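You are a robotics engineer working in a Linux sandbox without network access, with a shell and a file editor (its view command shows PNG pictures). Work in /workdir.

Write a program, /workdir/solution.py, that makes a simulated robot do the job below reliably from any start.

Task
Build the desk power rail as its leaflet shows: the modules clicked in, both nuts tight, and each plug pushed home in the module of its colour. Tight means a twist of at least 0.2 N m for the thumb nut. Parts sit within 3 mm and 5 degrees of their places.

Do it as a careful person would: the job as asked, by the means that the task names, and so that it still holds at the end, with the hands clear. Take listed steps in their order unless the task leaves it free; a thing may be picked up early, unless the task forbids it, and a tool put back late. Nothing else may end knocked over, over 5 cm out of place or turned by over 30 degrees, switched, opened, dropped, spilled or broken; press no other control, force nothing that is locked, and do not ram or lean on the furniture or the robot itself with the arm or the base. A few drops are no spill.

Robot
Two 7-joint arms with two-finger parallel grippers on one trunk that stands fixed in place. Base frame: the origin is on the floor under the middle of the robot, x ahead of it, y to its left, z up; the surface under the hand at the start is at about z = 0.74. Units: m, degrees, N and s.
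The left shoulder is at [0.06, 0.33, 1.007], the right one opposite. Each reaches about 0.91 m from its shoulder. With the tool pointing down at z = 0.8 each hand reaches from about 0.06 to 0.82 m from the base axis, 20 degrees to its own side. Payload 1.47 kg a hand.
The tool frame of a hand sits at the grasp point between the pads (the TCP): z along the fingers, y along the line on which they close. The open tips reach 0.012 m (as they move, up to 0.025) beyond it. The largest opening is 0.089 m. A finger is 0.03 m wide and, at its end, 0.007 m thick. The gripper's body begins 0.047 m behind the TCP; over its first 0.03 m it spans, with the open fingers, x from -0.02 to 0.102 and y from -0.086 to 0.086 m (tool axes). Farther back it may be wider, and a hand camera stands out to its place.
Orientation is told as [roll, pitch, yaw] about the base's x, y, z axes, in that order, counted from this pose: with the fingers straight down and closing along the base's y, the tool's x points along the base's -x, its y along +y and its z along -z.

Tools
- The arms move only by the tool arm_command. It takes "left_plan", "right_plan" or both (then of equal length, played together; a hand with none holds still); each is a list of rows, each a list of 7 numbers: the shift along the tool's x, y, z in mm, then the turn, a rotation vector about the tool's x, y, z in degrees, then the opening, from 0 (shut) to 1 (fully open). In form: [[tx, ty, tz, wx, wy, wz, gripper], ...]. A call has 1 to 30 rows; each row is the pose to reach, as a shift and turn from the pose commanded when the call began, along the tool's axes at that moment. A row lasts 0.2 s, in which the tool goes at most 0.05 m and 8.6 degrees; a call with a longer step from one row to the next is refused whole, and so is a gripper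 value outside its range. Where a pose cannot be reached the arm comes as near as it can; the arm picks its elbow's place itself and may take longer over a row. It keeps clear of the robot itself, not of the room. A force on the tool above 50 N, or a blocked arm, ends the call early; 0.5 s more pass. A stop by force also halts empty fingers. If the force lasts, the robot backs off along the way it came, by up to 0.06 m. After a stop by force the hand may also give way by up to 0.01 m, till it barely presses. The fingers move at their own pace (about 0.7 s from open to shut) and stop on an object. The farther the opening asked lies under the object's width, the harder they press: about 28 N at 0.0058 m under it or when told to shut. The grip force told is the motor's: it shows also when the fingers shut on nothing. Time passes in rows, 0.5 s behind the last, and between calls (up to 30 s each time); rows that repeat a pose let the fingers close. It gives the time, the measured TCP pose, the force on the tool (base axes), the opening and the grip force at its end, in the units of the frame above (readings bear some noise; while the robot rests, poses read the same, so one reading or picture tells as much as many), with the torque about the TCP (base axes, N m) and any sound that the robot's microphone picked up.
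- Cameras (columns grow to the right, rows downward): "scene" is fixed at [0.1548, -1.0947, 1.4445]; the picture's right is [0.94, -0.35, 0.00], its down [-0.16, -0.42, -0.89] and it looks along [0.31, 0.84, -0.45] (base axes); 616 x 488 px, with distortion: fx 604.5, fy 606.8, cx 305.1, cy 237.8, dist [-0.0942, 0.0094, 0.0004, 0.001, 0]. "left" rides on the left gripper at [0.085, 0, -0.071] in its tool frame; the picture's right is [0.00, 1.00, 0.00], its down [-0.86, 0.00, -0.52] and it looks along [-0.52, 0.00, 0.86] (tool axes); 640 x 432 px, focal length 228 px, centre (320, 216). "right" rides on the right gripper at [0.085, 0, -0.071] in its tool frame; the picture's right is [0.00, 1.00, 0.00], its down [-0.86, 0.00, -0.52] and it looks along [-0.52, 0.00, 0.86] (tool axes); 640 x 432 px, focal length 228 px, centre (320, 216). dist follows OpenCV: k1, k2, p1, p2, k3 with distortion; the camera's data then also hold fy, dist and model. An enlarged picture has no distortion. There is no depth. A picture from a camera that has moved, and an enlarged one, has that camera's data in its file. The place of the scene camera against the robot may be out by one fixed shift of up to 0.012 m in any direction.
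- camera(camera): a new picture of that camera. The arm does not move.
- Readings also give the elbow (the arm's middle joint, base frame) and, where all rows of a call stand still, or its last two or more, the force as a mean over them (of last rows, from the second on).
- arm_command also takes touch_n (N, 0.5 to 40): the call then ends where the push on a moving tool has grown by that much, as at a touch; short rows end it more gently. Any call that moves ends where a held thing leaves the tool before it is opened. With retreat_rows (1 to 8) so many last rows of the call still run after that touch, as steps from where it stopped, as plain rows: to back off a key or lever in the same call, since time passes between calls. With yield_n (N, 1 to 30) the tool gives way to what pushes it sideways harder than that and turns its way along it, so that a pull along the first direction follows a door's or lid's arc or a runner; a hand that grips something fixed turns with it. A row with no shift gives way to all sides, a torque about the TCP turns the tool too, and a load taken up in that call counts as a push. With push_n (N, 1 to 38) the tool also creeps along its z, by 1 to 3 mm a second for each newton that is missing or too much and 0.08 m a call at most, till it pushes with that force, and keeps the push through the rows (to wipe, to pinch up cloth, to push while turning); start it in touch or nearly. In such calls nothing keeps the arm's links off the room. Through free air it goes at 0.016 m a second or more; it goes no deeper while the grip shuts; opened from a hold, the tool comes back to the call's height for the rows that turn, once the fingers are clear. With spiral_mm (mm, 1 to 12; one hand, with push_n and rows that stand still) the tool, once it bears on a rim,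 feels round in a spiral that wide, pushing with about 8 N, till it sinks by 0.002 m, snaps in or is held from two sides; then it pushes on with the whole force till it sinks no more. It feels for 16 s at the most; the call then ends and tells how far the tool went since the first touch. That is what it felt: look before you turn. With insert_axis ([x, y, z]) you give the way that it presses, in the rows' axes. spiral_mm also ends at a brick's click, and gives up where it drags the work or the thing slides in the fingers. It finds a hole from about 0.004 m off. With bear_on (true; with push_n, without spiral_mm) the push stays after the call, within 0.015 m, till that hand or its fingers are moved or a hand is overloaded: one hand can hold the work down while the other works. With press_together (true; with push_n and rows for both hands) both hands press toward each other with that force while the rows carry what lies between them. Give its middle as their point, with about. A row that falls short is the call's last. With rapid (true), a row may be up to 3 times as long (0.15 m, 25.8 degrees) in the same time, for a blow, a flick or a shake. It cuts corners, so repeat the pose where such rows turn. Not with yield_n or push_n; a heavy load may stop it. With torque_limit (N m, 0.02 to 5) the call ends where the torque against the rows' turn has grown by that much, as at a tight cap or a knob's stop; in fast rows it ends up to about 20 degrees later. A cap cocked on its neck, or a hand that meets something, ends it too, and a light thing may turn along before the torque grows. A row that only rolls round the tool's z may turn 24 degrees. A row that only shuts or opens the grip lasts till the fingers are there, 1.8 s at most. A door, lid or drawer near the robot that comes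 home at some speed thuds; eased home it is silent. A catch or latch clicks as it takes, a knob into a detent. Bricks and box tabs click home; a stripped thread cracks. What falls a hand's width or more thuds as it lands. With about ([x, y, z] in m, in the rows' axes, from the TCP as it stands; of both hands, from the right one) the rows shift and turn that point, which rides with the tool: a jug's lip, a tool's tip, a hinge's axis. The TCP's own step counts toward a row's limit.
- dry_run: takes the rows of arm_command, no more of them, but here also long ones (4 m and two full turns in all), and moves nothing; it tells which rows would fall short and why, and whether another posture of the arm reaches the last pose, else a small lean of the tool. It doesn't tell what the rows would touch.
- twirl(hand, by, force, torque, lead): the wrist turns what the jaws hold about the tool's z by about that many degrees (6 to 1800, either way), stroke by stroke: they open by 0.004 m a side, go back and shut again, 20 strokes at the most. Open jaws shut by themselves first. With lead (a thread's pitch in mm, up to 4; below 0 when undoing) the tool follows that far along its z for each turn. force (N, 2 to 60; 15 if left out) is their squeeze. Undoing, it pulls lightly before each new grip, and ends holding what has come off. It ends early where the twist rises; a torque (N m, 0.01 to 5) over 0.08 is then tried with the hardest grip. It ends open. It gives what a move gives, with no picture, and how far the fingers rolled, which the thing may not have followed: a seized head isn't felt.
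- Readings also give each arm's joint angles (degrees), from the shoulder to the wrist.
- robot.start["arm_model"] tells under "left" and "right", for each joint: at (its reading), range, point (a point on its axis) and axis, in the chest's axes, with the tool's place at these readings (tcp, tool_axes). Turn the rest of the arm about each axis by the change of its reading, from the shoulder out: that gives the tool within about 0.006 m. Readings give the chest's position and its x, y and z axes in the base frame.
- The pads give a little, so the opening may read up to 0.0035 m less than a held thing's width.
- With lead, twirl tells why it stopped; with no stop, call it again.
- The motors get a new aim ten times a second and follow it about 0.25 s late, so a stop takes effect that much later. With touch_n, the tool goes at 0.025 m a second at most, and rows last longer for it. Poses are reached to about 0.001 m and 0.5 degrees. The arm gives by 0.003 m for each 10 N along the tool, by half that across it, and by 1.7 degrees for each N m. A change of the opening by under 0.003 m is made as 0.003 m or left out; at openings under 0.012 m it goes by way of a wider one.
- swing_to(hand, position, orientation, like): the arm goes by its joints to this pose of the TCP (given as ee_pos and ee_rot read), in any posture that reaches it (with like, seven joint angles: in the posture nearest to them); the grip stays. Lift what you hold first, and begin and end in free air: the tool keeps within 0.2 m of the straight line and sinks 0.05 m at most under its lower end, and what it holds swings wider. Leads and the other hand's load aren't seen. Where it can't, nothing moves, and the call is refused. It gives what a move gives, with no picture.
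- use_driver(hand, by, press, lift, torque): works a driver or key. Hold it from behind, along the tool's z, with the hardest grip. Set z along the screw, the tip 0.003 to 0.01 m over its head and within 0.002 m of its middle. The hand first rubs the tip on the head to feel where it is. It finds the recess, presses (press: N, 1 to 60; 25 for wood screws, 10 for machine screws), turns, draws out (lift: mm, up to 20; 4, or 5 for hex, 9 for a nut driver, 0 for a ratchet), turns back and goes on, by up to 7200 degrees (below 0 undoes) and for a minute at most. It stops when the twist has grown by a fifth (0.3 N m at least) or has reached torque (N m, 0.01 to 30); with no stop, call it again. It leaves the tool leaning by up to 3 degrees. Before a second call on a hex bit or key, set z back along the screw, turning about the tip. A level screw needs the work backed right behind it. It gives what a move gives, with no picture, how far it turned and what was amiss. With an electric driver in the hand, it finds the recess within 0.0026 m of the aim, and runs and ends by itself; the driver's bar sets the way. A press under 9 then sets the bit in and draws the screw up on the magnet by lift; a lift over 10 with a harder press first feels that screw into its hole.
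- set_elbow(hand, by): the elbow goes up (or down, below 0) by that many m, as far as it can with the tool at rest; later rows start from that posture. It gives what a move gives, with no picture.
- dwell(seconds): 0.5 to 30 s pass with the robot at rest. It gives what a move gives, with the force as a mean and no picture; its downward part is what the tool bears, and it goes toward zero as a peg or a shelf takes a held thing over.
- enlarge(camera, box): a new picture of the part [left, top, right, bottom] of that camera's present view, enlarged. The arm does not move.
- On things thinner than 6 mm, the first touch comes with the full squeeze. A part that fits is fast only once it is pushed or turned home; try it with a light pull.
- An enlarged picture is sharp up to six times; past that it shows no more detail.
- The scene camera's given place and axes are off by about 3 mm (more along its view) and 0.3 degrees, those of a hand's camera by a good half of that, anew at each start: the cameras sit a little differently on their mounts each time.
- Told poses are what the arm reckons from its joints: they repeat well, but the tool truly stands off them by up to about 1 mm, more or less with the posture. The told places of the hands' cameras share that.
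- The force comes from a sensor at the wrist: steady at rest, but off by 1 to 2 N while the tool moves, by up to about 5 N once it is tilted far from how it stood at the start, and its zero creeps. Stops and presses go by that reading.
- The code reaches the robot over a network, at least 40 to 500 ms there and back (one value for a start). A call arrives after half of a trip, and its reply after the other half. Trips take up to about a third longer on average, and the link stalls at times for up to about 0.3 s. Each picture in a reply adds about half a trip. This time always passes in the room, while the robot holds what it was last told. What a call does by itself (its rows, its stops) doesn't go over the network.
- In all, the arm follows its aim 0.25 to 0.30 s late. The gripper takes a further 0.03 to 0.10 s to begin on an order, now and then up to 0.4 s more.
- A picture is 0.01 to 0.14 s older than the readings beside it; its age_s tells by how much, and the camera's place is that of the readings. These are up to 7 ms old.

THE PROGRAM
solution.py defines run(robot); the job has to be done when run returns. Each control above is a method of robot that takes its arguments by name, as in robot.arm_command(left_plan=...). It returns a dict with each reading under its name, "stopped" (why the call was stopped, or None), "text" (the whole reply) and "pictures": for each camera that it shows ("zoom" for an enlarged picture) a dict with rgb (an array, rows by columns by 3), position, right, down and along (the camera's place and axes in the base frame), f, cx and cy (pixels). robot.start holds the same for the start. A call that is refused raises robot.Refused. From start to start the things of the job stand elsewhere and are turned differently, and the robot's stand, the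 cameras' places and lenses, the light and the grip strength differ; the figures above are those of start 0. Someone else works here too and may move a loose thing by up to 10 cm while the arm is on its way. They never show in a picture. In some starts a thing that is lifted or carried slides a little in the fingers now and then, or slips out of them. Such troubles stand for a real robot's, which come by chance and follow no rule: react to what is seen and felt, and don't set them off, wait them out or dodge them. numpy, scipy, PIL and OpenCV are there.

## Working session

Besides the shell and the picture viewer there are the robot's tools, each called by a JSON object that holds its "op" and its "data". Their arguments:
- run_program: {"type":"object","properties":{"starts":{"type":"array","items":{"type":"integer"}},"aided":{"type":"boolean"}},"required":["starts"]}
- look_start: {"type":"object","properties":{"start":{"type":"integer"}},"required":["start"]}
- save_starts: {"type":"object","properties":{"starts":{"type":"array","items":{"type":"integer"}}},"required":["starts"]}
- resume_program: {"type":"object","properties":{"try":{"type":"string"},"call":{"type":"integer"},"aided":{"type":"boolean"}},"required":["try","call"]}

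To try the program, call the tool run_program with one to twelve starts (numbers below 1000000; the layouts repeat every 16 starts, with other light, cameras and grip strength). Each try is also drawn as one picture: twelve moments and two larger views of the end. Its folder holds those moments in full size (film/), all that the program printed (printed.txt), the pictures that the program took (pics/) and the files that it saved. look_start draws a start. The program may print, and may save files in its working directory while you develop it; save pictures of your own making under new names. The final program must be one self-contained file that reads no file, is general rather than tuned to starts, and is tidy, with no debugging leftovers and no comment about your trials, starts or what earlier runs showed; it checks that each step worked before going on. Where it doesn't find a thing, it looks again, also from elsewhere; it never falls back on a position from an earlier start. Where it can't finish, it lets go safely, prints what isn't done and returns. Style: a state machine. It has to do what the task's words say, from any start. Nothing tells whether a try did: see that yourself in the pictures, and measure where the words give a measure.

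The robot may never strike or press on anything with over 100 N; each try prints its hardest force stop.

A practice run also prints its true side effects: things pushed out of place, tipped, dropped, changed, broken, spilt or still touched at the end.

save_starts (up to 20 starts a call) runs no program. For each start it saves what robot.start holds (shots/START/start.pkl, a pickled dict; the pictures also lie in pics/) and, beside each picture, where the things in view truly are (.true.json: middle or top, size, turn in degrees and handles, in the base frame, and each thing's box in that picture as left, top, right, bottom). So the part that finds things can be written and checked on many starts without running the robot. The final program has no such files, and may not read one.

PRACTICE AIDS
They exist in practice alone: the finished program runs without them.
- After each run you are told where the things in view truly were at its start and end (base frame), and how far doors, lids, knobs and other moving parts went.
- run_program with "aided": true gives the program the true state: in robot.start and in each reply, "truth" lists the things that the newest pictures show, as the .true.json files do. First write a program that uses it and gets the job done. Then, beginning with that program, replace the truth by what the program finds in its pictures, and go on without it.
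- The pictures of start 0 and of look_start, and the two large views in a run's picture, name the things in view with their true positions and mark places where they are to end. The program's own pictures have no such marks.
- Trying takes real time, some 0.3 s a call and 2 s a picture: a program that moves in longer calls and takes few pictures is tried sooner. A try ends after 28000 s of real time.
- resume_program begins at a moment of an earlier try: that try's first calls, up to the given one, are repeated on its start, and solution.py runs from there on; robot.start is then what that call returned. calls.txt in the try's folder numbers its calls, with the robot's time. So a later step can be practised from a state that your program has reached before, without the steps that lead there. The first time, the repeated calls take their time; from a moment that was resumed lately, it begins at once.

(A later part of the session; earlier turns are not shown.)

```bash
cd /workdir && ps aux --sort=-rss | head -15
```

```text
USER       PID %CPU %MEM    VSZ   RSS TTY      STAT START   TIME COMMAND
root         1  0.4  0.3  67012 14584 ?        S<Ll Jan03   6:41 /process_api --firecracker-init --addr 0.0.0.0:2024 --max-ws-buffer-size 32768 --block-local-connections --log-vsock-port 5002 --control-vsock-port 5001 --listen-vsock-port 2024 --tcp-readiness-only --auth-required
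agent     3276  0.0  0.1   7112  4228 ?        R    19:43   0:00 ps aux --sort=-rss
agent     1664  0.0  0.0   5944  3344 ?        Ss   Jan03   0:00 bash /dev/fd/3
agent     3277  0.0  0.0   7696  3216 ?        S    19:43   0:00 head -15
agent     3273  0.0  0.0   5944  3148 ?        S    19:43   0:00 bash /dev/fd/3
agent     3274  0.0  0.0   5684  2660 ?        S    19:43   0:00 bash /dev/fd/3
root         2  0.0  0.0      0     0 ?        S    Jan03   0:00 [kthreadd]
root         3  0.0  0.0      0     0 ?        S    Jan03   0:00 [pool_workqueue_release]
root         4  0.0  0.0      0     0 ?        I<   Jan03   0:00 [kworker/R-rcu_gp]
root         5  0.0  0.0      0     0 ?        I<   Jan03   0:00 [kworker/R-sync_wq]
root         6  0.0  0.0      0     0 ?        I<   Jan03   0:00 [kworker/R-kvfree_rcu_reclaim]
root         7  0.0  0.0      0     0 ?        I<   Jan03   0:00 [kworker/R-slub_flushwq]
```

```bash
cd /workdir && cat src/d_shape.py src/e_fit.py
```

```text
# ------------------------------------------------------------------ shapes

def box(x, y, z):
    """Limits in mm; a single number is a width about the middle."""
    return np.array([(-v / 2, v / 2) if np.isscalar(v) else v for v in (x, y, z)], float).T * MM


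def stroke(a, b, spacing):
    """Points along a segment, with their tangents."""
    a, b = np.asarray(a, float), np.asarray(b, float)
    n = max(2, round(np.linalg.norm(b - a) / spacing))
    return np.hstack([a + np.outer((np.arange(n) + 0.5) / n, b - a), np.tile(unit(b - a), (n, 1))])


def ring(x, y, z, diameter, n=16):
    """Points of a level circle (mm), with their tangents."""
    t = (np.arange(n) + 0.5) * 2 * np.pi / n
    out = np.column_stack([np.cos(t), np.sin(t), 0 * t])
    return np.hstack([(np.array([x, y, z]) + out * diameter / 2) * MM, np.cross(Z, out)])


def frame(x, y, z, spacing=2 * MM):
    """Points of a level rectangle (mm), with their tangents."""
    (x0, y0, _), (x1, y1, _) = box(x, y, 0)
    corners = [(x0, y0, z * MM), (x1, y0, z * MM), (x1, y1, z * MM), (x0, y1, z * MM)]
    return np.vstack([stroke(corners[i - 1], corners[i], spacing) for i in range(4)])


def box_edges(limits, spacing):
    parts = []
    for axis in range(3):
        others = [i for i in range(3) if i != axis]
        for sides in itertools.product((0, 1), repeat=2):
            ends = limits.copy()
            ends[:, others] = limits[sides, others]
            parts.append(stroke(*ends, spacing))
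    return np.vstack(parts)


def lengthwise(half, y, z, spacing=4 * MM):
    """The two lines along x at plus and minus y (mm)."""
    return np.vstack([stroke(*np.array([[-half, s * y, z], [half, s * y, z]]) * MM, spacing) for s in (-1, 1)])


def crosswise(places, half, z, spacing=2.5 * MM):
    """Lines along y at these x (mm)."""
    return np.vstack([stroke(np.array([x, -half, z]) * MM, np.array([x, half, z]) * MM, spacing) for x in places])


def corners(limits):
    return np.array(list(itertools.product(*np.transpose(limits))))


class Shape:
    """Boxes and upright cylinders, with the edges by which they are recognised.

    `marks` are further edges on level faces; a `bare` shape has no others on its boxes. With `rounding`
    the first box has round edges, of which only the silhouette shows.
    """

    def __init__(self, boxes=(), drums=(), marks=(), bare=False, rounding=0.0, spacing=2.5 * MM):
        self.boxes = np.reshape(boxes, (-1, 2, 3))
        self.drums = np.reshape(drums, (-1, 2, 3))
        self.solids = np.concatenate([self.boxes, self.drums])
        self.bounds = np.array([self.solids[:, 0].min(axis=0), self.solids[:, 1].max(axis=0)])
        self.middle = self.bounds.mean(axis=0)
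        self.radius = np.linalg.norm(self.bounds[1] - self.middle)
        self.rounding, self.spacing, self.sketches = rounding, spacing, {}
        rims = [ring(*d.mean(axis=0)[:2], z, d[1, 0] - d[0, 0], 24) for d in self.drums / MM for z in d[:, 2]]
        self.hull = np.vstack([corners(b) for b in self.boxes] + [r[:, :3] for r in rims])
        self.marks, lines = np.vstack([np.zeros((0, 6)), *marks]), [np.zeros((0, 6))]
        if rounding:
            self.core = box_edges(self.boxes[0] + [[rounding], [-rounding]], spacing / 2)
            self.solids[0] += [[0.3 * rounding], [-0.3 * rounding]]
        if not bare:
            lines += [box_edges(b, spacing / 3 if rounding else spacing) for b in self.boxes[bool(rounding):]] + rims
        self.lines = np.vstack(lines)

    def hides(self, eye, points, grow=-0.05 * MM):
        """Which points a solid hides from the eye (all in the shape's frame)."""
        way = (eye - points)[:, None] + 1e-12
        low, high = self.solids[:, 0] - grow, self.solids[:, 1] + grow
        a, b = (low - points[:, None]) / way, (high - points[:, None]) / way
        enter, leave = np.minimum(a, b).max(axis=2), np.maximum(a, b).min(axis=2)
        for i in range(len(self.boxes), len(self.solids)):
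            off, flat = points[:, :2] - self.solids[i].mean(axis=0)[:2], way[:, 0, :2]
            nearest = -(off * flat).sum(axis=1) / (flat ** 2).sum(axis=1)
            room = ((high[i, 0] - low[i, 0]) / 2) ** 2 - ((off + nearest[:, None] * flat) ** 2).sum(axis=1)
            half = np.sqrt(np.maximum(room, 0) / (flat ** 2).sum(axis=1))
            enter[:, i], leave[:, i] = np.maximum(enter[:, i], nearest - half), np.minimum(leave[:, i], nearest + half)
        return (np.maximum(enter, 0) < np.minimum(leave, 1)).any(axis=1)

    def edges(self, eye):
        """The edge points that are seen from the eye, with their tangents."""
        lines = [self.lines, self.marks[np.abs(unit(eye - self.marks[:, :3])[:, 2]) > 0.2]]
        for low, high in self.drums:
            middle, r = (low + high) / 2, (high[0] - low[0]) / 2
            toward = (eye - middle) * [1, 1, 0] + [1e-9, 0, 0]
            cos = r / max(np.linalg.norm(toward), r)
            for side in (-1, 1):
                at = middle + r * (cos * unit(toward) + side * np.sqrt(1 - cos ** 2) * np.cross(Z, unit(toward)))
                lines.append(stroke([*at[:2], low[2]], [*at[:2], high[2]], self.spacing))
        lines = np.vstack(lines)
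        lines = lines[~self.hides(eye, lines[:, :3])]
        if self.rounding:
            points, tangents = self.core[:, :3], self.core[:, 3:]
            outward = np.sign(points - self.boxes[0].mean(axis=0)) * (1 - np.abs(tangents))
            normals = unit(np.cross(tangents, eye - points) + 1e-12)
            normals *= np.sign((normals * outward).sum(axis=1, keepdims=True))
            silhouette = np.hstack([points + normals * self.rounding, tangents])
            lines = np.vstack([lines, silhouette[(normals * outward > -1e-6).all(axis=1)]])
        return lines

    def sketch(self, eye):
        """A thinned set of the edges, kept for each rough direction of view."""
        key = tuple(np.round(6 * unit(eye - self.middle)))
        if key not in self.sketches:
            self.sketches[key] = self.edges(self.middle + (0.22 + 2 * self.radius) * unit(key))[::2]
        return self.sketches[key]

    def lowest(self, T):
        return apply(T, self.hull)[:, 2].min()

    def resting(self, R, place, level):
        """The pose with this rotation whose middle is over the place and foot at the level."""
        return pose([*(place[:2] - (R @ self.middle)[:2]), level - (self.hull @ R[2]).min()], R)


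class Assembly:
    """(Shape, pose) pairs that are fixed to one another, fitted as one by their edges round a point."""

    def __init__(self, members, middle, reach):
        self.members, self.middle, self.reach = members, middle, reach

    def edges(self, eye):
        found = []
        for k, (shape, T) in enumerate(self.members):
            lines = shape.edges(apply(inverse(T), eye))
            lines = np.hstack([apply(T, lines[:, :3]), lines[:, 3:] @ T[:3, :3].T])
            lines = lines[np.linalg.norm(lines[:, :3] - self.middle, axis=1) < self.reach]
            for other, S in self.members[:k] + self.members[k + 1:]:
                back = inverse(S)
                lines = lines[~other.hides(apply(back, eye), apply(back, lines[:, :3]), -0.3 * MM)]
            found.append(lines)
        return np.vstack(found)


# ---------------------------------------------------- fitting shapes to edges

class EdgeField:
    """Measures how far the nearest edge of a picture lies from expected edge points."""

    def __init__(self, picture):
        self.picture, self.levels = picture, {}

    def level(self, k):
        """The picture at 1 / 2**k of its size, and the slope that its grain alone gives."""
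        if k not in self.levels:
            image = cv2.pyrDown(self.level(k - 1)[0]) if k else \
                cv2.GaussianBlur(self.picture.rgb.astype(np.float32), (0, 0), 0.8)
            slope = np.linalg.norm(image[::3, 2:] - image[::3, :-2], axis=2) / 2
            self.levels[k] = image, float(np.percentile(slope, 35))
        return self.levels[k]

    def search(self, pixels, normals, reach):
        """Offsets along the normals (pixels) and the strengths (0 to 1) of the edges there."""
        k = int(np.clip(np.log2(max(reach, 1) / 3.5), 0, 3))
        image, grain = self.level(k)
        n = int(np.clip(np.ceil(reach / 2 ** k), 2, 9)) + 2
        steps = np.arange(-n, n + 1)
        grid = (pixels[:, None, None] / 2 ** k + steps[:, None] * normals[:, None, None]
                + np.array([-2.0, 0, 2])[:, None, None] * (normals[:, ::-1] * [1, -1])[:, None, None])
        grid = grid.reshape(len(pixels), -1, 2).astype(np.float32)
        values = cv2.remap(image, grid, None, cv2.INTER_LINEAR, borderMode=cv2.BORDER_REPLICATE)
        values = values.reshape(len(pixels), 3, -1, 3)
        across = values.mean(axis=1)
        slope = np.linalg.norm(across[:, 2:] - across[:, :-2], axis=2) / 2
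        along = np.linalg.norm(values[:, 2, 2:-2] - values[:, 0, 2:-2], axis=2) / 4
        before, peak, after = slope[:, :-2], slope[:, 1:-1], slope[:, 2:]
        fraction = np.clip(0.5 * (after - before) / (2 * peak - before - after + 1e-6), -0.5, 0.5)
        offsets = (steps[2:-2] + fraction) * 2 ** k
        clear = np.maximum(peak - 1.5 * along - grain, 0) * ((peak >= before) & (peak >= after))
        strength = clear / (clear + 1.0 + grain)
        best = np.argmax(strength * np.exp(-(offsets / reach) ** 2 * 1.5), axis=1)
        rows = np.arange(len(pixels))
        return offsets[rows, best], strength[rows, best]


def no_screens(picture):
    return ()


def unscreened(picture, points, screens):
    """Which points lie in the picture and behind none of its (shape, pose, margin) screens."""
    pixels = picture.project(points)
    keep = ((pixels > 4) & (pixels < picture.size - 5)).all(axis=1)
    for screen, S, margin in screens(picture):
        back = inverse(S)
        keep[keep] = ~screen.hides(apply(back, picture.eye), apply(back, points[keep]), margin)
    return keep


def visible_edges(shape, T, picture, screens):
    lines = shape.edges(apply(inverse(T), picture.eye))
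    return lines[unscreened(picture, apply(T, lines[:, :3]), screens)]


def measure(lines, T, picture, reach):
    """For each edge point: its miss (m), the edge's strength and the way that a shift acts."""
    points, tangents = apply(T, lines[:, :3]), lines[:, 3:] @ T[:3, :3].T
    pixels = picture.project(points)
    run = picture.project(points + tangents * MM) - pixels
    normals = unit(run[:, ::-1] * [1, -1] + 1e-9)
    scale = ((points - picture.eye) @ picture.camera[:3, 2]) / picture.f
    offsets, strength = picture.field.search(pixels, normals, reach / np.median(scale))
    slant = ((pixels - picture.centre) * normals).sum(axis=1, keepdims=True) / picture.f
    ways = np.hstack([normals, -slant]) @ picture.camera[:3, :3].T
    length = np.minimum(np.linalg.norm(run, axis=1) * scale / MM, 1)
    return offsets * scale, strength, ways, length


WIDE, NEAR, FINE = (4, 4, 3, 2, 1.4, 1, 0.7), (2.5, 1.8, 1.2, 0.8, 0.6, 0.6), (1.0, 0.7, 0.6, 0.6)


def fit(shape, T, pictures, reaches=NEAR, leeway=None, screens=no_screens, axes=np.eye(3)):
    """Move the shape from pose T onto the pictures' edges.

    `reaches` are the search widths of the rounds (mm). `leeway` (mm and degrees, along
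    `axes`) ties the result to T. Gives the pose and the share of edges that were found.
    """
    start, pivot = T, shape.middle
    leeway = np.array([20] * 3 + [40] * 3 if leeway is None else leeway) * np.repeat([MM, np.pi / 180], 3)
    tie = np.kron(np.eye(2), axes.T) / leeway[:, None]
    pixel = min(np.linalg.norm(apply(T, pivot) - p.eye) / p.f for p in pictures)
    for i, reach in enumerate(np.maximum(np.array(reaches) * MM, 1.3 * min(pixel, MM))):
        if i % 3 == 0 or i == len(reaches) - 1:
            seen = [(p, visible_edges(shape, T, p, screens)) for p in pictures]
            seen = [(p, lines) for p, lines in seen if len(lines)]
        if not seen:
            return T, 0.0
        miss, strength, ways, length = map(np.concatenate, zip(*(measure(l, T, p, reach) for p, l in seen)))
        levers = (np.vstack([l[:, :3] for _, l in seen]) - pivot) @ T[:3, :3].T
        J = np.hstack([ways, np.cross(levers, ways)])
        drift = np.concatenate([apply(start, pivot) - apply(T, pivot), np.radians(rotvec(start[:3, :3] @ T[:3, :3].T))])
        step = np.zeros(6)
        for width in reach * np.array([1.0, 0.5, 0.35]):
            weight = length * strength / (1 + ((miss - J @ step) / width) ** 2) ** 2 / (1.5 * reach) ** 2
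            step = np.linalg.solve((J.T * weight) @ J + tie.T @ tie, (J.T * weight) @ miss + tie.T @ tie @ drift)
        R = Rotation.from_rotvec(step[3:]).as_matrix() @ T[:3, :3]
        T = pose(apply(T, pivot) + step[:3] - R @ pivot, R)
    found = strength * np.exp(-((miss - J @ step) / (0.6 * reach)) ** 2)
    return T, float(found @ length / length.sum())
```

```bash
cd /workdir && cat src/g_sight.py
```

```text
# ------------------------------------------------------------ finding things

BOARD_TINT, GLARE, CLIPPED = np.array([0.21, 0.29]), np.log(200), 246
WAYS, FASCIA_SEEN = 8, 0.48
FACES_UP = [np.eye(3), turn(X, 180), turn(Y, 90), turn(X, 90)]
LYING, STANDING = (20, 20, 0.7, 0.5, 0.5, 40), (2, 2, 0.5, 0.7, 0.7, 2)


def ramp(value, low, high):
    return np.clip((value - low) / (high - low), 0, 1)


def tones(rgb, balance):
    """Log brightness and the two log channel ratios."""
    log = np.log(np.asarray(rgb, np.float32) + 2)
    return log.mean(axis=-1), log[..., :2] - log[..., 1:] - balance


def likeness(colour, rgb, balance):
    """How well pixels agree with a colour; white, grey and black are neutral, and a clipped channel may be brighter."""
    if colour not in COLOURS:
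        cast = np.exp([balance.sum(), balance[1], 0], dtype=np.float32)
        rgb = np.where(rgb > CLIPPED, (rgb / cast).max(axis=-1, keepdims=True) * cast, rgb)
        strength = np.linalg.norm(tones(rgb, balance)[1], axis=-1)
        return 1 - ramp(strength, *((0.07, 0.17) if colour == "white" else (0.12, 0.24)))
    tint = tones(rgb, balance)[1]
    strength = np.linalg.norm(tint, axis=-1)
    off, line = np.inf, np.array(COLOURS[colour], np.float32)
    for guess in (tint, np.where(rgb[..., :1] > CLIPPED, tint * [1.45, 1], tint)):
        for start, run in zip(line, np.diff(line, axis=0)):
            along = np.clip((guess - start) @ run / (run @ run), 0, 1)
            off = np.minimum(off, np.linalg.norm(guess - start - along[..., None] * run, axis=-1))
    return 1 - ramp(off / (0.01 + 0.1 * strength), *((1, 2) if colour in WOOD_LIKE else (2.2, 4.4)))


def sample(picture, points):
    """The colours at those of the points that the picture shows."""
    pixels = np.round(picture.project(points)).astype(int)
    pixels = pixels[((pixels >= 0) & (pixels < picture.size)).all(axis=1)]
    return picture.field.level(0)[0][pixels[:, 1], pixels[:, 0]]


def covered(picture, things):
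    """A mask of the pixels on these (shape, pose) pairs."""
    mask = np.zeros(picture.size[::-1], np.uint8)
    for shape, T in things:
        for solid in shape.solids:
            outline = np.clip(picture.project(apply(T, corners(solid))), -5000, 5000).astype(np.int32)
            cv2.fillConvexPoly(mask, cv2.convexHull(outline), 255)
    return mask


class Plan:
    """A picture redrawn on a level grid round a centre; rows run along the base's x."""

    def __init__(self, picture, centre, half, cell, hidden=()):
        self.picture, self.centre, self.cell = picture, np.asarray(centre), cell
        self.half = np.round(np.broadcast_to(half, 2) / cell).astype(int)
        steps = np.meshgrid(*(np.arange(-n, n + 1) * cell for n in self.half), 0.0, indexing="ij")
        self.points = self.centre + np.stack(steps, axis=-1)[:, :, 0]
        self.pixels = picture.project(self.points).astype(np.float32)
        pixel = np.linalg.norm(picture.eye - self.centre) / picture.f
        smooth = cv2.GaussianBlur(picture.rgb.astype(np.float32), (0, 0), float(np.clip(0.45 * cell / pixel, 0.5, 4)))
        self.image = cv2.remap(smooth, self.pixels, None, cv2.INTER_LINEAR, borderMode=cv2.BORDER_REPLICATE)
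        self.seen = self.clear_of([(picture.fingers, picture.tool), *hidden])

    def paint(self, colour):
        return likeness(colour, self.image, self.picture.balance)

    def contrast(self):
        """Log brightness against the wider surroundings."""
        shade = np.clip(tones(self.image, 0)[0] * 40, 0, 255).astype(np.uint8)
        return (shade - cv2.medianBlur(shade, 51).astype(np.float32)) / 40

    def clear_of(self, things):
        free = cv2.remap(255 - covered(self.picture, things), self.pixels, None, cv2.INTER_NEAREST)
        return cv2.erode(free, np.ones((3, 3), np.uint8)) > 0

    def cells(self, points):
        eye = self.picture.eye
        flat = (points - eye)[:, :2] * ((self.centre[2] - eye[2]) / (points[:, 2:] - eye[2]))
        return (eye[:2] + flat - self.centre[:2]) / self.cell + self.half

    def edge_layers(self):
        """For each direction of an edge, how strongly one passes near each cell."""
        gx, gy = (cv2.Sobel(self.image, cv2.CV_32F, *order, scale=1 / 8) for order in ((0, 1), (1, 0)))
        xx, xy, yy = (gx * gx).sum(axis=2), (gx * gy).sum(axis=2), (gy * gy).sum(axis=2)
        slope, way = np.sqrt(np.hypot(xx - yy, 2 * xy)), np.arctan2(2 * xy, xx - yy)
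        grain = np.median(slope[self.seen]) if self.seen.any() else 1.0
        clear = np.maximum(slope - 1.5 * grain, 0) * self.seen
        strength = clear / (clear + 2 + 2 * grain)
        layers = [strength * (0.5 - 0.5 * np.cos(way - 2 * np.pi * k / WAYS)) ** 5 for k in range(WAYS)]
        layers = np.array([cv2.GaussianBlur(layer.astype(np.float32), (0, 0), 1.0) for layer in layers])
        return layers - 0.7 * layers.mean(axis=0)


def outline(points, flat, count):
    """Points evenly spaced round the convex hull of points whose flat image is given."""
    loop = points[cv2.convexHull(flat.astype(np.float32), returnPoints=False)[:, 0]]
    loop = np.vstack([loop, loop[:1]])
    way = np.append(0, np.cumsum(np.linalg.norm(np.diff(loop, axis=0), axis=1)))
    return np.column_stack([np.interp((np.arange(count) + 0.5) * way[-1] / count, way, values) for values in loop.T])


def match(shape, poses, plans, reach, colour=None):
    """Slide each pose level by up to `reach`; gives (score, pose) pairs, the best first."""
    cell = plans[0].cell
    n = np.round(np.broadcast_to(reach, 2) / cell).astype(int)
    windows = []
    for plan in plans:
        paint = plan.seen * (plan.paint(colour) if colour else 0)
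        layers = np.concatenate([plan.edge_layers(), [cv2.blur(paint.astype(np.float32), (3, 3))]])
        windows.append(np.lib.stride_tricks.sliding_window_view(layers, 2 * n + 1, axis=(1, 2)))
    found, paints = [], np.repeat([0.4, -0.3], 16) / 16
    for T in poses:
        total, back = 0, inverse(T)
        for plan, window in zip(plans, windows):
            lines = shape.sketch(apply(back, plan.picture.eye))
            points, tangents = lines[:, :3], lines[:, 3:]
            at, ahead, hull = (plan.cells(apply(T, p)) for p in (points, points + tangents * cell, shape.hull))
            run, rim = ahead - at, outline(hull, hull, 16)
            outward = 2.5 * unit(rim - rim.mean(axis=0))
            way = np.round(np.arctan2(run[:, 1], run[:, 0]) / np.pi * WAYS).astype(int) % WAYS
            weight = np.minimum(np.hypot(*run.T), 1)
            weight = np.concatenate([weight / weight.sum(), paints]).astype(np.float32)
            cells = np.round(np.vstack([at, rim - outward, rim + outward])).astype(int)
            i, j = np.clip(cells - n, 0, np.array(window.shape[1:3]) - 1).T
            total = total + np.tensordot(weight, window[np.append(way, [WAYS] * len(paints)), i, j], 1)
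        best = np.unravel_index(np.argmax(total), total.shape)
        found.append((float(total[best]) / len(plans), shifted(T, [*((best - n) * cell), 0])))
    return sorted(found, key=first, reverse=True)


def spread(count):
    """Directions spread evenly over the sphere."""
    z, round_ = 1 - (2 * np.arange(count) + 1) / count, np.arange(count) * np.pi * (3 - 5 ** 0.5)
    return np.column_stack([np.sqrt(1 - z * z) * np.cos(round_), np.sqrt(1 - z * z) * np.sin(round_), z])


def attitudes(part, flat):
    """Rotations in which a part may lie: on a face, or in any way at all."""
    if part.kind == "nut":
        return FACES_UP[:2] + [turn(Z, yaw) @ FACES_UP[2] for yaw in range(0, 360, 15)] if flat else \
            [align(Z, axis) for axis in spread(200)]
    if flat:
        return [turn(Z, yaw) @ R for k, R in enumerate(FACES_UP) for yaw in range(0, 180 if k < 2 else 360, 10)]
    return [align(Z, axis) @ turn(Z, spin) for axis in spread(220) if axis[2] > 0 for spin in range(0, 180, 14)]


def seat_guesses(part):
    """Poses, in the frame of its seat, in which a part may sit that has gone all or part of the way in."""
    poses = [pose(height * MM * Z) for height in (0, 3, 6, 9)]
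    if part.kind == "module":
        poses += [pose(np.array([-tilt / 3, 0, 1.3]) * MM, turn(Y, tilt)) for tilt in (-7, 7)]
    if part.kind == "plug":
        poses += [pose(-2 * MM * Z, turn(axis, tilt)) @ pose(-part.shape.bounds[0, 2] * Z)
                  for axis in (X, Y) for tilt in (-16, -8, 8, 16)]
    return poses


def lookalikes(part, T):
    """The poses in which the part fills about the same space."""
    size = part.shape.bounds[1] - part.shape.bounds[0]
    turns = [np.eye(3), turn(X, 180)]
    if part.kind != "nut" and abs(size[0] - size[1]) < 3 * MM:
        turns += [R @ turn(Z, 90) for R in turns]
    pivot = part.shape.boxes[0].mean(axis=0) if part.kind == "plug" else part.shape.middle
    return [T @ pose(pivot - R @ pivot, R) for R in turns]


def distinct(found, part, count):
    """Of (score, pose) pairs, the best poses that differ from one another."""
    kept = []
    for _, T in sorted(found, key=first, reverse=True):
        axes = [2] if part.kind == "nut" else [0, 1, 2]
        if not any(np.abs((T[:3, axes] * K[:3, axes]).sum(axis=0)).min() > 0.96
                   and np.linalg.norm(apply(T - K, part.shape.middle)) < 7 * MM for K in kept):
            kept.append(T)
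            if len(kept) == count:
                break
    return kept


def painted(part, T, pictures, screens=no_screens):
    """How well the colour where the part should show agrees with its own (0 to 1)."""
    shape, shares, shades = part.shape, [], []
    core = max(shape.solids, key=lambda solid: np.prod(solid[1] - solid[0]))
    steps = np.vstack([scale * spread(40) for scale in (0.45, 0.8)])
    inner = apply(T, core.mean(axis=0) + steps * (core[1] - core[0]) / 2)
    around = apply(T, shape.middle) + np.vstack([ring(0, 0, 0, 2 * shape.radius / MM + d, 40)[:, :3] for d in (30, 50)])
    for picture in pictures:
        inside, outside = sample(picture, inner[unscreened(picture, inner, screens)]), sample(picture, around)
        if len(inside) > 20:
            shade, share = tones(inside, 0)[0], likeness(part.colour, inside, picture.balance)
            if part.shape is SWITCH:
                rocker = likeness("red", inside, picture.balance) * (share.mean() > 0.2)
                shade, share = np.percentile(shade, 30), np.maximum(share, rocker)
            elif part.shape is NUT:
                share = np.maximum(share, shade > GLARE)
            shares.append(share.mean())
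            if len(outside) > 8:
                shades.append(np.median(shade) - np.median(tones(outside, 0)[0]))
    shade = np.mean(shades) if shades else None
    bright = 1.0 if shade is None else {"white": ramp(shade, -0.15, 0.1), "black": 1 - ramp(shade, -0.35, -0.1),
                                        "grey": 1 - ramp(shade, 0.15, 0.35)}.get(part.colour, 1.0)
    return float(np.mean(shares) * bright) if shares else 0.0


def outlined(shape, T, pictures, screens):
    """The share of the shape's outline across which the colour changes."""
    changes = []
    for picture in pictures:
        points = apply(T, shape.hull)
        loop = outline(points, picture.project(points), 60)
        toward = unit(picture.eye - loop)
        across = unit(np.cross(np.roll(loop, 1, axis=0) - np.roll(loop, -1, axis=0), toward))
        sides = [loop + (side * 2.5 * across + 3 * toward) * MM for side in (-1, 1)]
        keep = unscreened(picture, sides[0], screens) & unscreened(picture, sides[1], screens)
        a, b = (np.log(sample(picture, side[keep]) + 4) for side in sides)
        changes += list(ramp(np.linalg.norm(a - b, axis=1), 0.07, 0.2))
    return sum(changes) / (len(changes) + 2)


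def lying_flat(shape, T, levels):
    """The nearest pose in which the shape lies on one of its faces on one of the levels."""
    R = T[:3, :3]
    ups = [R[:, 2], unit(Z - R[2, 2] * R[:, 2] + 1e-9)] if shape is NUT else R.T
    up = max(ups, key=lambda axis: abs(axis[2]))
    R, middle = align(up * np.sign(up[2]), Z) @ R, apply(T, shape.middle)
    return min((shape.resting(R, middle, level) for level in levels),
               key=lambda flat: abs(apply(flat, shape.middle)[2] - middle[2]))


def settle(part, T, pictures, levels, screens):
    """Fit a part freely and as lying flat, which wins unless it fits worse; gives (score, pose)."""
    shape = part.shape
    flat, flat_score = fit(shape, lying_flat(shape, T, levels), pictures, WIDE[2:] + FINE, LYING, screens)
    T, score = fit(shape, T, pictures, WIDE[2:] + FINE, screens=screens)
    score, T = max((flat_score, flat), (0.9 * score, T), key=first)
    score *= ramp(painted(part, T, pictures, screens), *((0.5, 0.92) if part.colour == "white" else (0.1, 0.7)))
    score *= 0.3 + 0.7 * ramp(outlined(shape, T, pictures, screens), 0.55, 0.88)
    if part.kind == "plug" and T[2, 2] < -0.7:
        score *= 0.75
    buried = Room([thing[:2] for thing in screens(pictures[0])]).distances(apply(T, shape.middle)).min() < 1 * MM
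    return float(score * ramp(shape.lowest(T) - min(levels), -9 * MM, -4 * MM) * (not buried)), T


def recognise(part, pictures, place, levels, screens, guesses, reach=18 * MM, good=0.55):
    """Search round a place for the part, resting on one of the levels; gives (score, pose)."""
    shape = part.shape
    centre = [*place[:2], np.mean(levels) + 12 * MM]
    plans = [Plan(picture, centre, shape.radius + reach + 35 * MM, 1.3 * MM) for picture in pictures]

    def merit(pair):
        """A pose's score, with a bonus for explaining more edges, such as those of a plug's pin."""
        edges = sum(len(visible_edges(shape, pair[1], picture, screens)) for picture in pictures)
        return pair[0] * edges ** (0.5 if part.kind == "plug" else 0.25)

    def refined(poses, count):
        rough = [fit(shape, T, pictures, WIDE, screens=screens)[::-1] for T in poses]
        return [max((settle(part, V, pictures, levels, screens) for V in lookalikes(part, T)), key=merit)
                for T in distinct(rough, part, count)]

    found = refined(guesses, 2)
    for flat in (True, False):
        poses = [shape.resting(R, place, level) for R in attitudes(part, flat) for level in levels]
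        matches = distinct(match(shape, poses, plans, reach, part.colour), part, 5 if flat else 14)
        found += refined(matches, 2 if flat else 3)
        if max(found, key=first)[0] > good:
            break
    return max(found, key=merit)


def ends_found(T, pictures, screens):
    """How well the fascia's ends show in this pose; its long edges alone are easily mistaken."""
    return fit(FASCIA_ENDS, T, pictures, FINE[1:3], (1, 0.1, 1, 0.5, 0.3, 0.1), screens, T[:3, :3])[1]


def settle_fascia(T, pictures, screens, slide=60):
    """Fit the fascia, sliding it lengthwise by up to this much (mm) till its ends show; gives (score, pose)."""
    room, found = Room([thing[:2] for thing in screens(pictures[0])[:-1]]), []
    for along in sorted(range(-slide, slide + 1, 6), key=abs):
        fitted, score = fit(FASCIA, T @ pose(along * MM * X), pictures, WIDE + FINE, screens=screens)
        ends = apply(fitted, FASCIA_ENDS.marks[:, :3])
        buried = (room.heights(ends) > ends[:, 2] + 4 * MM).mean()
        found.append((min(score, ends_found(fitted, pictures, screens)) * (1 - ramp(buried, 0.1, 0.3)), fitted))
        if found[-1][0] > FASCIA_SEEN:
            break
    return max(found, key=first)


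def tidy(part, T):
    """Of the poses that look alike, the one that is most nearly upright."""
    if part.kind == "block" and T[2, 2] < 0:
        return lookalikes(part, T)[1]
    if part.kind == "nut" and abs(T[2, 2]) < 0.999:
        level = unit(np.cross(Z, T[:3, 2]))
        return pose(T[:3, 3], np.column_stack([level, np.cross(T[:3, 2], level), T[:3, 2]]))
    return T


def pose_under_hand(part, picture, screens):
    """Fit a part once more, in the view from which the fingers go down to it; gives (score, pose)."""
    long, steps = part.kind == "fascia", np.linspace(-3, 3, 5)
    axes, leeway = part.pose[:3, :3] if long else np.eye(3), (0.01 if long else 2, 2, 0.7, 0.7, 0.7, 2)
    found = []
    for x, y in itertools.product([0] if long else steps, steps):
        start = shifted(part.pose, axes @ [x, y, 0] * MM)
        T, score = fit(part.shape, start, [picture], NEAR[2:], leeway, screens, axes)
        found.append((score * (1 - 0.01 * np.hypot(x, y)), T))
    return max(found, key=first)


def held_pose(part, hold, picture):
    """Fit a part between the fingers, where it may have slid down or turned; gives (score, pose).

    A part with round edges shows little of how it is turned, so it is trusted more to have stayed as it was.
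    """
    shape, closing, down = part.shape, picture.tool[:3, 1], -way_out(picture.tool)
    axes, trust = np.column_stack([np.cross(closing, down), closing, down]), 3.0 if shape.rounding else 1.0
    leeway = np.array([0.01 if part.kind == "fascia" else 1, 0.4, 1, 0.5, 1.5 / trust, 0.5])

    def fingers(_):
        return [(picture.fingers, picture.tool, (1.0 if shape.rounding else -0.3) * MM)]

    T, score = fit(shape, picture.tool @ inverse(hold), [picture], NEAR, leeway, fingers, axes)
    found = [(score * (1.1 + 0.07 * trust), T)]
    for slide, spin in itertools.product((0, 4, 8), (0, -12, 12)):
        R = turn(closing, spin * min(1.0, 0.03 / shape.radius))
        start = pose(picture.tool[:3, 3] + slide * MM * down, R @ picture.tool[:3, :3]) @ inverse(hold)
        T, _ = fit(shape, start, [picture], WIDE, leeway * [4 / trust, 1, 6, 1, 6 / trust, 1], fingers, axes)
        T, score = fit(shape, T, [picture], FINE, leeway * [2 / trust, 0.5, 2, 0.6, 2, 0.6], fingers, axes)
        found.append((score / (1 + 0.005 * abs(spin) * trust), T))
    return max(found, key=first)


def top_face(T, picture, x, y):
    """The brightness over a patch (mm) of a module's top, scaled to the patch's median."""
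    steps = np.meshgrid(np.arange(*x, 0.25), np.arange(*y, 0.25)[::-1], MODULE_HEIGHT)
    pixels = picture.project(apply(T, np.stack(steps, axis=-1)[:, :, 0] * MM)).astype(np.float32)
    patch = cv2.remap(picture.field.level(0)[0], pixels, None, cv2.INTER_LINEAR).mean(axis=2)
    return patch / (np.median(patch) + 1) - 1


def label_evidence(part, T, picture):
    """How much the module's label looks as it should in this pose."""
    if part.label == "end":
        return float(np.abs(top_face(T, picture, (-7, 7), (-16.5, -11.5))).mean())
    word = np.zeros((60, 120), np.uint8)
    cv2.putText(word, "UPS", (5, 45), cv2.FONT_HERSHEY_SIMPLEX, 1.5, 255, 6)
    x, y, width, height = cv2.boundingRect(word)
    word = cv2.resize(word[y:y + height, x:x + width].astype(np.float32), (54, 22), interpolation=cv2.INTER_AREA)
    patch = top_face(T, picture, (-9, 9), (-4.5, 4.5))
    return float(cv2.matchTemplate(patch, cv2.GaussianBlur(word, (0, 0), 1.0), cv2.TM_CCOEFF_NORMED).max())


def right_way_round(part, T, pictures):
    """Of the two poses half a turn apart, the one that has the label right; None if it is not seen."""
    facing = [p for p in pictures if angle(T[:3, 2], p.eye - T[:3, 3]) < 55]
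    if not facing:
        return None
    return max((T, T @ HALF_TURN), key=lambda way: sum(label_evidence(part, way, p) for p in facing))
```

```bash
cd /workdir && cat src/h_bench.py
```

```text
# --------------------------------------------------------- the bench as known

class Room:
    """The solids of (shape, pose) pairs as boxes, to be kept clear of."""

    def __init__(self, things):
        solids = [(solid, T) for shape, T in things for solid in shape.solids]
        self.centres = np.array([apply(T, solid.mean(axis=0)) for solid, T in solids])
        self.axes = np.array([T[:3, :3] for _, T in solids])
        self.halves = np.array([(solid[1] - solid[0]) / 2 for solid, _ in solids])

    def local(self, points, which=slice(None)):
        return np.einsum("...ok,okj->...oj", points[..., None, :] - self.centres[which], self.axes[which])

    def distances(self, points, which=slice(None)):
        return np.linalg.norm(np.maximum(np.abs(self.local(points, which)) - self.halves[which], 0), axis=-1)

    def clearance(self, boxes, poses, far=15 * MM):
        """For each pose, the least gap (up to `far`) between the room and boxes that ride with it."""
        poses = np.asarray(poses)
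        R, halves = poses[:, :3, :3], (boxes[:, 1] - boxes[:, 0]) / 2
        centres = boxes.mean(axis=1) @ R.transpose(0, 2, 1) + poses[:, None, :3, 3]
        radii = np.linalg.norm(halves, axis=1)
        gaps = np.full(len(poses), far)
        for b, (half, radius) in enumerate(zip(halves, radii)):
            n, o = np.nonzero(self.distances(centres[:, b]) < radius + far)
            own = R[n].transpose(0, 2, 1) @ self.axes[o]
            ways = np.concatenate([own, np.broadcast_to(np.eye(3), own.shape),
                                   np.cross(own[:, :, None], np.eye(3)).reshape(-1, 9, 3)], axis=1)
            ways /= np.maximum(np.linalg.norm(ways, axis=2, keepdims=True), 1e-6)
            offset = np.einsum("nk,nkj->nj", centres[n, b] - self.centres[o], self.axes[o])
            gap = (np.abs(ways @ offset[..., None]) - np.abs(ways) @ self.halves[o][..., None])[..., 0] \
                - np.abs(ways @ own.transpose(0, 2, 1)) @ half
            np.minimum.at(gaps, n, gap.max(axis=1))
        return gaps

    def heights(self, places):
        """The height of the topmost surface at each place."""
        start, way = self.local(places * [1, 1, 0]), self.axes[:, 2] + 1e-12
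        a, b = (-self.halves - start) / way, (self.halves - start) / way
        bottom, top = np.minimum(a, b).max(axis=2), np.maximum(a, b).min(axis=2)
        return np.where(bottom < top, top, 0.0).max(axis=1)


class Bench:
    """The rail's pose and the parts, and what follows from them."""

    def __init__(self):
        self.rail, self.parts, self.decoys = None, leaflet_parts(), []

    def seat(self, part):
        return self.rail @ part.seat

    def known(self, *without):
        return [(part.shape, part.pose) for part in self.parts if part.pose is not None and part not in without]

    def fixtures(self):
        return [(shape, self.rail) for shape in (BOARD, HOLDER, CHANNEL, CLOTH, FURNITURE)] \
            + [(LEAFLET, self.rail @ LEAFLET_FOOT)]

    def room(self, *without):
        return Room(self.fixtures() + self.known(*without))

    def screens(self, place, *without, rail=True, span=0.1):
        """Gives, for a picture, what may hide things round this place."""
        things = [(shape, T, 0.7 * MM) for shape, T in self.known(*without)]
        things += [(shape, self.rail, -1.5 * MM) for shape in (BOARD, HOLDER, CHANNEL)[:2 + rail]]
        things = [thing for thing in things if Room([thing[:2]]).distances(place).min() < span]
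        return lambda picture: [*things, (picture.fingers, picture.tool, 1.5 * MM)]

    def levels(self, place, *without):
        """The heights of the surfaces on which something round this place may rest."""
        around = place + np.vstack([ring(0, 0, 0, d, n)[:, :3] for d, n in ((10, 5), (35, 12), (70, 16))])
        heights = self.room(*without).heights(around)
        heights = heights[(heights > self.rail[2, 3] - 0.025) & (heights < self.rail[2, 3] + 0.04)]
        values, counts = np.unique(np.round(heights / (0.5 * MM)) * 0.5 * MM, return_counts=True)
        return sorted(values[np.argsort(-counts)][:3]) or [self.rail[2, 3] + TABLE * MM]

    def within(self, limits, points, margin=0.0):
        local = apply(inverse(self.rail), points)[..., :2]
        return ((local > limits[0, :2] - margin) & (local < limits[1, :2] + margin)).all(axis=-1)

    def sight_rail(self, place, pictures, loose=(), along=2.0, reach=0.09):
        """The rail's pose as these pictures show it round a place; gives (score, pose)."""
        back = inverse(self.rail)
        members = [(RAIL, np.eye(4))] + [(part.shape, part.seat) for part in self.parts if part.placed
                                         and Room([(part.shape, self.seat(part))]).distances(place).min() < reach]
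        things = [(shape, T, 1.5 * MM) for shape, T in loose]

        def screens(picture):
            return [*things, (picture.fingers, picture.tool, 1.5 * MM)]

        def fitted(start, reaches):
            leeway = (along, 2, 1, 0.15, 0.15, 0.5)
            return fit(assembly, start, pictures, reaches, leeway, screens, self.rail[:3, :3])[::-1]

        assembly = Assembly(members, apply(back, place), reach)
        rail = fitted(self.rail, WIDE)[1]
        for axis in (1, 0) if along > 1 else (1,):
            places = np.tile(apply(back, rail[:3, 3]) * [1, 1, 0], (9, 1))
            places[:, axis] = np.linspace(-4, 4, 9) * MM
            rail = max((fitted(self.rail @ pose(start), FINE[:3]) for start in places), key=first)[1]
        return fitted(rail, FINE)

    def white_balance(self, pictures):
        """A camera's colour cast, from the bare board."""
        grid = np.stack(np.meshgrid(np.arange(-370, 370, 8), np.arange(-64, 230, 8), 0), axis=-1).reshape(-1, 3) * MM
        grid = grid[(np.abs(grid[:, 0]) > 215 * MM) | (np.abs(grid[:, 1] - 42 * MM) > 85 * MM)]
        colours = np.vstack([sample(picture, apply(self.rail, grid)) for picture in pictures])
        return np.median(tones(colours, 0)[1], axis=0) - BOARD_TINT

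    def plans(self, pictures):
        """The pictures redrawn over the whole bench, with the known parts left out."""
        centre = apply(self.rail, SEARCH_AREA.mean(axis=0) + 10 * MM * Z)
        half = np.abs(self.rail[:2, :2]) @ (SEARCH_AREA[1, :2] - SEARCH_AREA[0, :2]) / 2
        return [Plan(picture, centre, half, 2.5 * MM, self.known()) for picture in pictures]

    def spots(self, colour, plans, count=4):
        """(Strength, place) pairs where something of this colour shows that is not accounted for."""
        points = plans[0].points
        wood = self.within(BOARD.bounds, points, -10 * MM) & ~self.within(CHANNEL.bounds, points, 2 * MM)
        votes = views = 0
        for plan in plans:
            paint = plan.paint(colour)
            if colour == "white":
                paint *= ramp(plan.contrast, 0.12, 0.28)
            elif colour == "black":
                paint = np.maximum(paint * ramp(-plan.contrast, 0.25, 0.5), 0.5 * plan.paint("red"))
            elif colour == "grey":
                paint *= wood * (1 - ramp(np.abs(plan.contrast + 0.1), 0.25, 0.45))
            votes, views = votes + paint * plan.seen, views + plan.seen
        share = (votes / np.maximum(views, 1) * self.within(SEARCH_AREA, points)).astype(np.float32)
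        share = cv2.GaussianBlur(share, (0, 0), 5.5 if colour == "black" else 3.5)
        peaks = (share >= cv2.dilate(share, np.ones((13, 13), np.uint8))) & (share > 0.15)
        found = []
        for strength, place in sorted(zip(share[peaks], points[peaks]), key=first, reverse=True):
            weight = np.maximum(share * (np.linalg.norm(points - place, axis=2) < 25 * MM) - 0.5 * strength, 0)
            if all(np.linalg.norm(place - other) > 25 * MM for _, other in found):
                found.append((float(strength), np.tensordot(weight, points, 2) / weight.sum()))
        return [spot for spot in found[:count] if spot[0] > 0.4 * found[0][0]]

    def outlines(self, part, pictures, place, levels, reach, hidden=()):
        """(Strength, place) pairs within reach of a place where the edges look like the part's."""
        centre = [*place[:2], np.mean(levels) + 12 * MM]
        plans = [Plan(picture, centre, 0.17, 2 * MM, hidden) for picture in self.showing(place, pictures)]
        poses = [part.shape.resting(R, place, level) for R in attitudes(part, True) for level in levels]
        found = match(part.shape, poses, plans, reach, part.colour)
        return [(0.4, apply(T, part.shape.middle)) for T in distinct(found, part, 3)]

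    def strays(self, part, pictures):
        """Where a lost part may be that its colour does not give away: near where it was, or on the built rail."""
        place, spots = part.last_seen, []
        if part.colour not in COLOURS:
            spots += self.outlines(part, pictures, place, self.levels(place, part), 0.11, self.known())
        if self.parts[0].placed and self.within(CHANNEL.bounds, place, 0.07):
            top = apply(self.rail, [apply(inverse(self.rail), place)[0], 0, (FLOOR + MODULE_HEIGHT) * MM])
            spots += self.outlines(part, pictures, top, [top[2]], np.abs(self.rail[:2, :2]) @ [0.09, 0.025])
        return spots

    def showing(self, place, pictures, count=2):
        """The pictures that show a place best."""
        def border(picture):
            pixel = picture.project(place)
            return min(*pixel, *(picture.size - pixel)) / picture.f * np.linalg.norm(picture.eye - place)
        ranked = sorted(pictures, key=border, reverse=True)
        return [p for p in ranked if border(p) > 22 * MM][:count] or ranked[:1]

    def see_through(self, part, T, pictures):
        """How plainly the rail's lines show where a part in this pose would hide them (0 to 1)."""
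        strengths = [0.0] * 10
        for picture in pictures:
            lines = visible_edges(RAIL, self.rail, picture, self.screens(T[:3, 3], part, rail=False))
            lines = lines[~unscreened(picture, apply(self.rail, lines[:, :3]), lambda _: [(part.shape, T, -3 * MM)])]
            if len(lines):
                strengths += list(measure(lines, self.rail, picture, 1.5 * MM)[1])
        return float(np.mean(strengths))

    def blends_in(self, part, T):
        """Whether a part in this pose lies grey on the grey table, where it shows edges but hardly an outline."""
        return part.colour == "grey" and abs(part.shape.lowest(T) - self.rail[2, 3] - TABLE * MM) < 4 * MM

    def examine(self, part, place, pictures, **options):
        """Search for a part round a place, not taking the rail's own lines for it; gives (score, pose)."""
        pictures, seat = self.showing(place, pictures), self.seat(part)
        guesses = [] if part.pose is None else [part.pose]
        if part.kind == "plug" and np.linalg.norm((place - seat[:3, 3])[:2]) < 35 * MM:
            guesses += [seat @ T for T in seat_guesses(part)]
        levels, screens = self.levels(place, part), self.screens(place, part)
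        score, T = recognise(part, pictures, place, levels, screens, guesses, **options)
        if self.blends_in(part, T):
            edges = fit(part.shape, T, pictures, FINE, screens=screens)[1]
            score = max(score, 0.55 * edges * painted(part, T, pictures, screens))
        return score * (1 - ramp(self.see_through(part, T, pictures), 0.5, 0.75)), T

    def find_missing(self, pictures, least=0.2):
        """Share out the things that the pictures show among the parts that have no pose."""
        missing = [part for part in self.parts if part.pose is None and part.kind != "fascia"]
        plans, places, found = self.plans(pictures), [], {}
        for part in {part.looks: part for part in missing}.values():
            spots = self.spots(part.colour, plans)
            if part.last_seen is not None:
                spots += self.strays(part, pictures)
            for strength, place in spots:
                score, T = self.examine(part, place, pictures, good=0.45)
                middle = apply(T, part.shape.middle)
                if score > least and Room(self.known() + [(CHANNEL, self.rail)]).distances(middle).min() > 2 * MM:
                    k = [*(np.linalg.norm(other - middle) < 21 * MM for other in places), True].index(True)
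                    places[k:k + 1] = places[k:k + 1] or [middle]
                    doubts = sum(looks == part.looks and np.linalg.norm(middle - other) < 20 * MM
                                 for looks, other in self.decoys)
                    entry = score * (0.3 + 0.7 * ramp(strength, 0.1, 0.85)) * 0.4 ** doubts, tidy(part, T)
                    found[part.looks, k] = max(entry, found.get((part.looks, k), entry), key=first)
        scores = np.array([[found.get((part.looks, k), [0])[0] for k in range(len(places))] for part in missing])
        for i, k in zip(*linear_sum_assignment(scores.reshape(len(missing), len(places)), maximize=True)):
            if scores[i, k]:
                missing[i].pose = found[missing[i].looks, k][1]

    def in_holder(self, plug, pictures):
        """The pose of a plug if it stands in its holder, else None."""
        T = self.rail @ pose(np.array([plug.stand, HOLDER_Y, HOLDER_TOP]) * MM)
        views, screens = self.showing(T[:3, 3], pictures, 3), self.screens(T[:3, 3], plug)
        T, score = fit(plug.shape, T, views, WIDE, STANDING, screens)
        if score > 0.2 and painted(plug, T, views, screens) > 0.5:
            return T

    def still_there(self, part, pictures):
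        """Whether the pictures show a part where it is believed to lie."""
        place = part.middle
        levels, screens = self.levels(place, part), self.screens(place, part)
        score, T = settle(part, part.pose, self.showing(place, pictures), levels, screens)
        return score > 0.22 and np.linalg.norm(apply(T, part.shape.middle) - place) < 6 * MM

    def follow_rail(self, place, pictures, loose, reach):
        """Sight the rail round a place and keep up with a board that has slid; gives the sighted pose."""
        score, rail = self.sight_rail(place, pictures, loose, reach=reach)
        if score < 0.2:
            return self.rail
        slide = 0.5 * (apply(rail @ inverse(self.rail), place) - place) * [1, 1, 0]
        self.rail = shifted(self.rail, slide)
        for part in self.parts:
            part.pose = shifted(part.pose, slide) if part.placed else part.pose
        return rail

    def offset_from_seat(self, part, pictures):
        """The part's pose in the frame of its seat if it is in or just above it, else None."""
        seat, reach = self.seat(part), part.shape.radius + 0.06
        seat = self.follow_rail(seat[:3, 3], pictures, [(part.shape, seat)], reach) @ part.seat
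        screens = self.screens(seat[:3, 3], part, span=reach)
        found = [fit(part.shape, seat @ start, pictures, NEAR, (2, 2, 3, 4, 4, 2), screens)[::-1]
                 for start in seat_guesses(part)]
        score, T = max(found, key=first)
        if part.kind == "fascia":
            genuine = ends_found(T, pictures, screens) > 0.3
        else:
            genuine = painted(part, T, pictures, screens) > 0.4
        if score > 0.25 and genuine:
            return inverse(seat) @ T

    def leanings(self, fascia, T):
        """Poses to either side of T in which the fascia would come to rest on or against the rail."""
        room, flat = self.room(fascia), turn(Z, heading(T))
        foot = np.append(apply(T, FASCIA.middle)[:2], self.rail[2, 3])
        heights, rolls = np.array(list(itertools.product(np.arange(6, 56, 2) * MM, range(-48, 49, 6)))).T
        poses = np.array([pose(foot + height * Z, flat @ turn(X, roll)) for height, roll in zip(heights, rolls)])
        for aside in np.arange(-30, 31, 3) * MM:
            moved = pose(aside * flat[:, 1]) @ poses @ pose(-FASCIA.middle)
            gaps = room.clearance(FASCIA.solids, moved, 3 * MM)
            yield moved[np.argmin(np.where(gaps > -1 * MM, heights - gaps, np.inf))]

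    def fascia_guesses(self, fascia, pictures, near):
        """Poses round a pose from which the fascia is worth fitting."""
        place = near[:3, 3]
        levels = {*self.levels(place, fascia), self.rail[2, 3], self.rail[2, 3] + 40 * MM * self.parts[0].placed}
        yaws = heading(near) + np.arange(-45, 46, 1.5)
        poses = [pose([*place[:2], level], turn(Z, yaw)) for yaw in yaws for level in levels]
        hidden = [] if self.within(CHANNEL.bounds, place) else [(CHANNEL, self.rail)]
        for picture in self.showing(place, pictures):
            plan = Plan(picture, [*place[:2], min(levels)], 0.36, 2 * MM, hidden)
            yield from (T for _, T in match(FASCIA, poses, [plan], 0.12)[:3])
        if self.parts[0].placed and self.within(CHANNEL.bounds, place, 0.045):
            yield from self.leanings(fascia, near)

    def find_fascia(self, fascia, pictures):
        """Search for the fascia where it was, then behind, on and before the rail; gives (score, pose)."""
        rows, found = [self.rail @ pose([0, y, 0]) for y in (0.1, 0, -0.16)], []
        for near in rows if fascia.pose is None else [fascia.pose, *rows]:
            screens = self.screens(near[:3, 3], fascia, span=0.3)
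            guesses = self.fascia_guesses(fascia, pictures, near)
            rough = [fit(FASCIA, T, pictures, WIDE, screens=screens)[::-1] for T in guesses]
            found += [settle_fascia(T, pictures, screens, 0) for _, T in rough]
            if max(found, key=first)[0] < FASCIA_SEEN:
                found += [settle_fascia(T, pictures, screens) for T in distinct(rough, fascia, 4)]
            if max(found, key=first)[0] > FASCIA_SEEN:
                break
        return max(found, key=first)


def find_rail(picture):
    """Search a wide picture for the rail; gives (score, pose)."""
    plan = Plan(picture, RAIL_GUESS[:3, 3], (0.3, 0.5), 2 * MM)
    poses = [RAIL_GUESS @ pose(R=turn(Z, yaw)) for yaw in np.arange(-30, 31, 1.5)]
    rough = match(NESTED_RAIL, poses, [plan], (0.16, 0.27))[:3]
    return max((fit(NESTED_RAIL, T, [picture], WIDE, (20, 20, 3, 0.1, 0.1, 5))[::-1] for _, T in rough), key=first)
```

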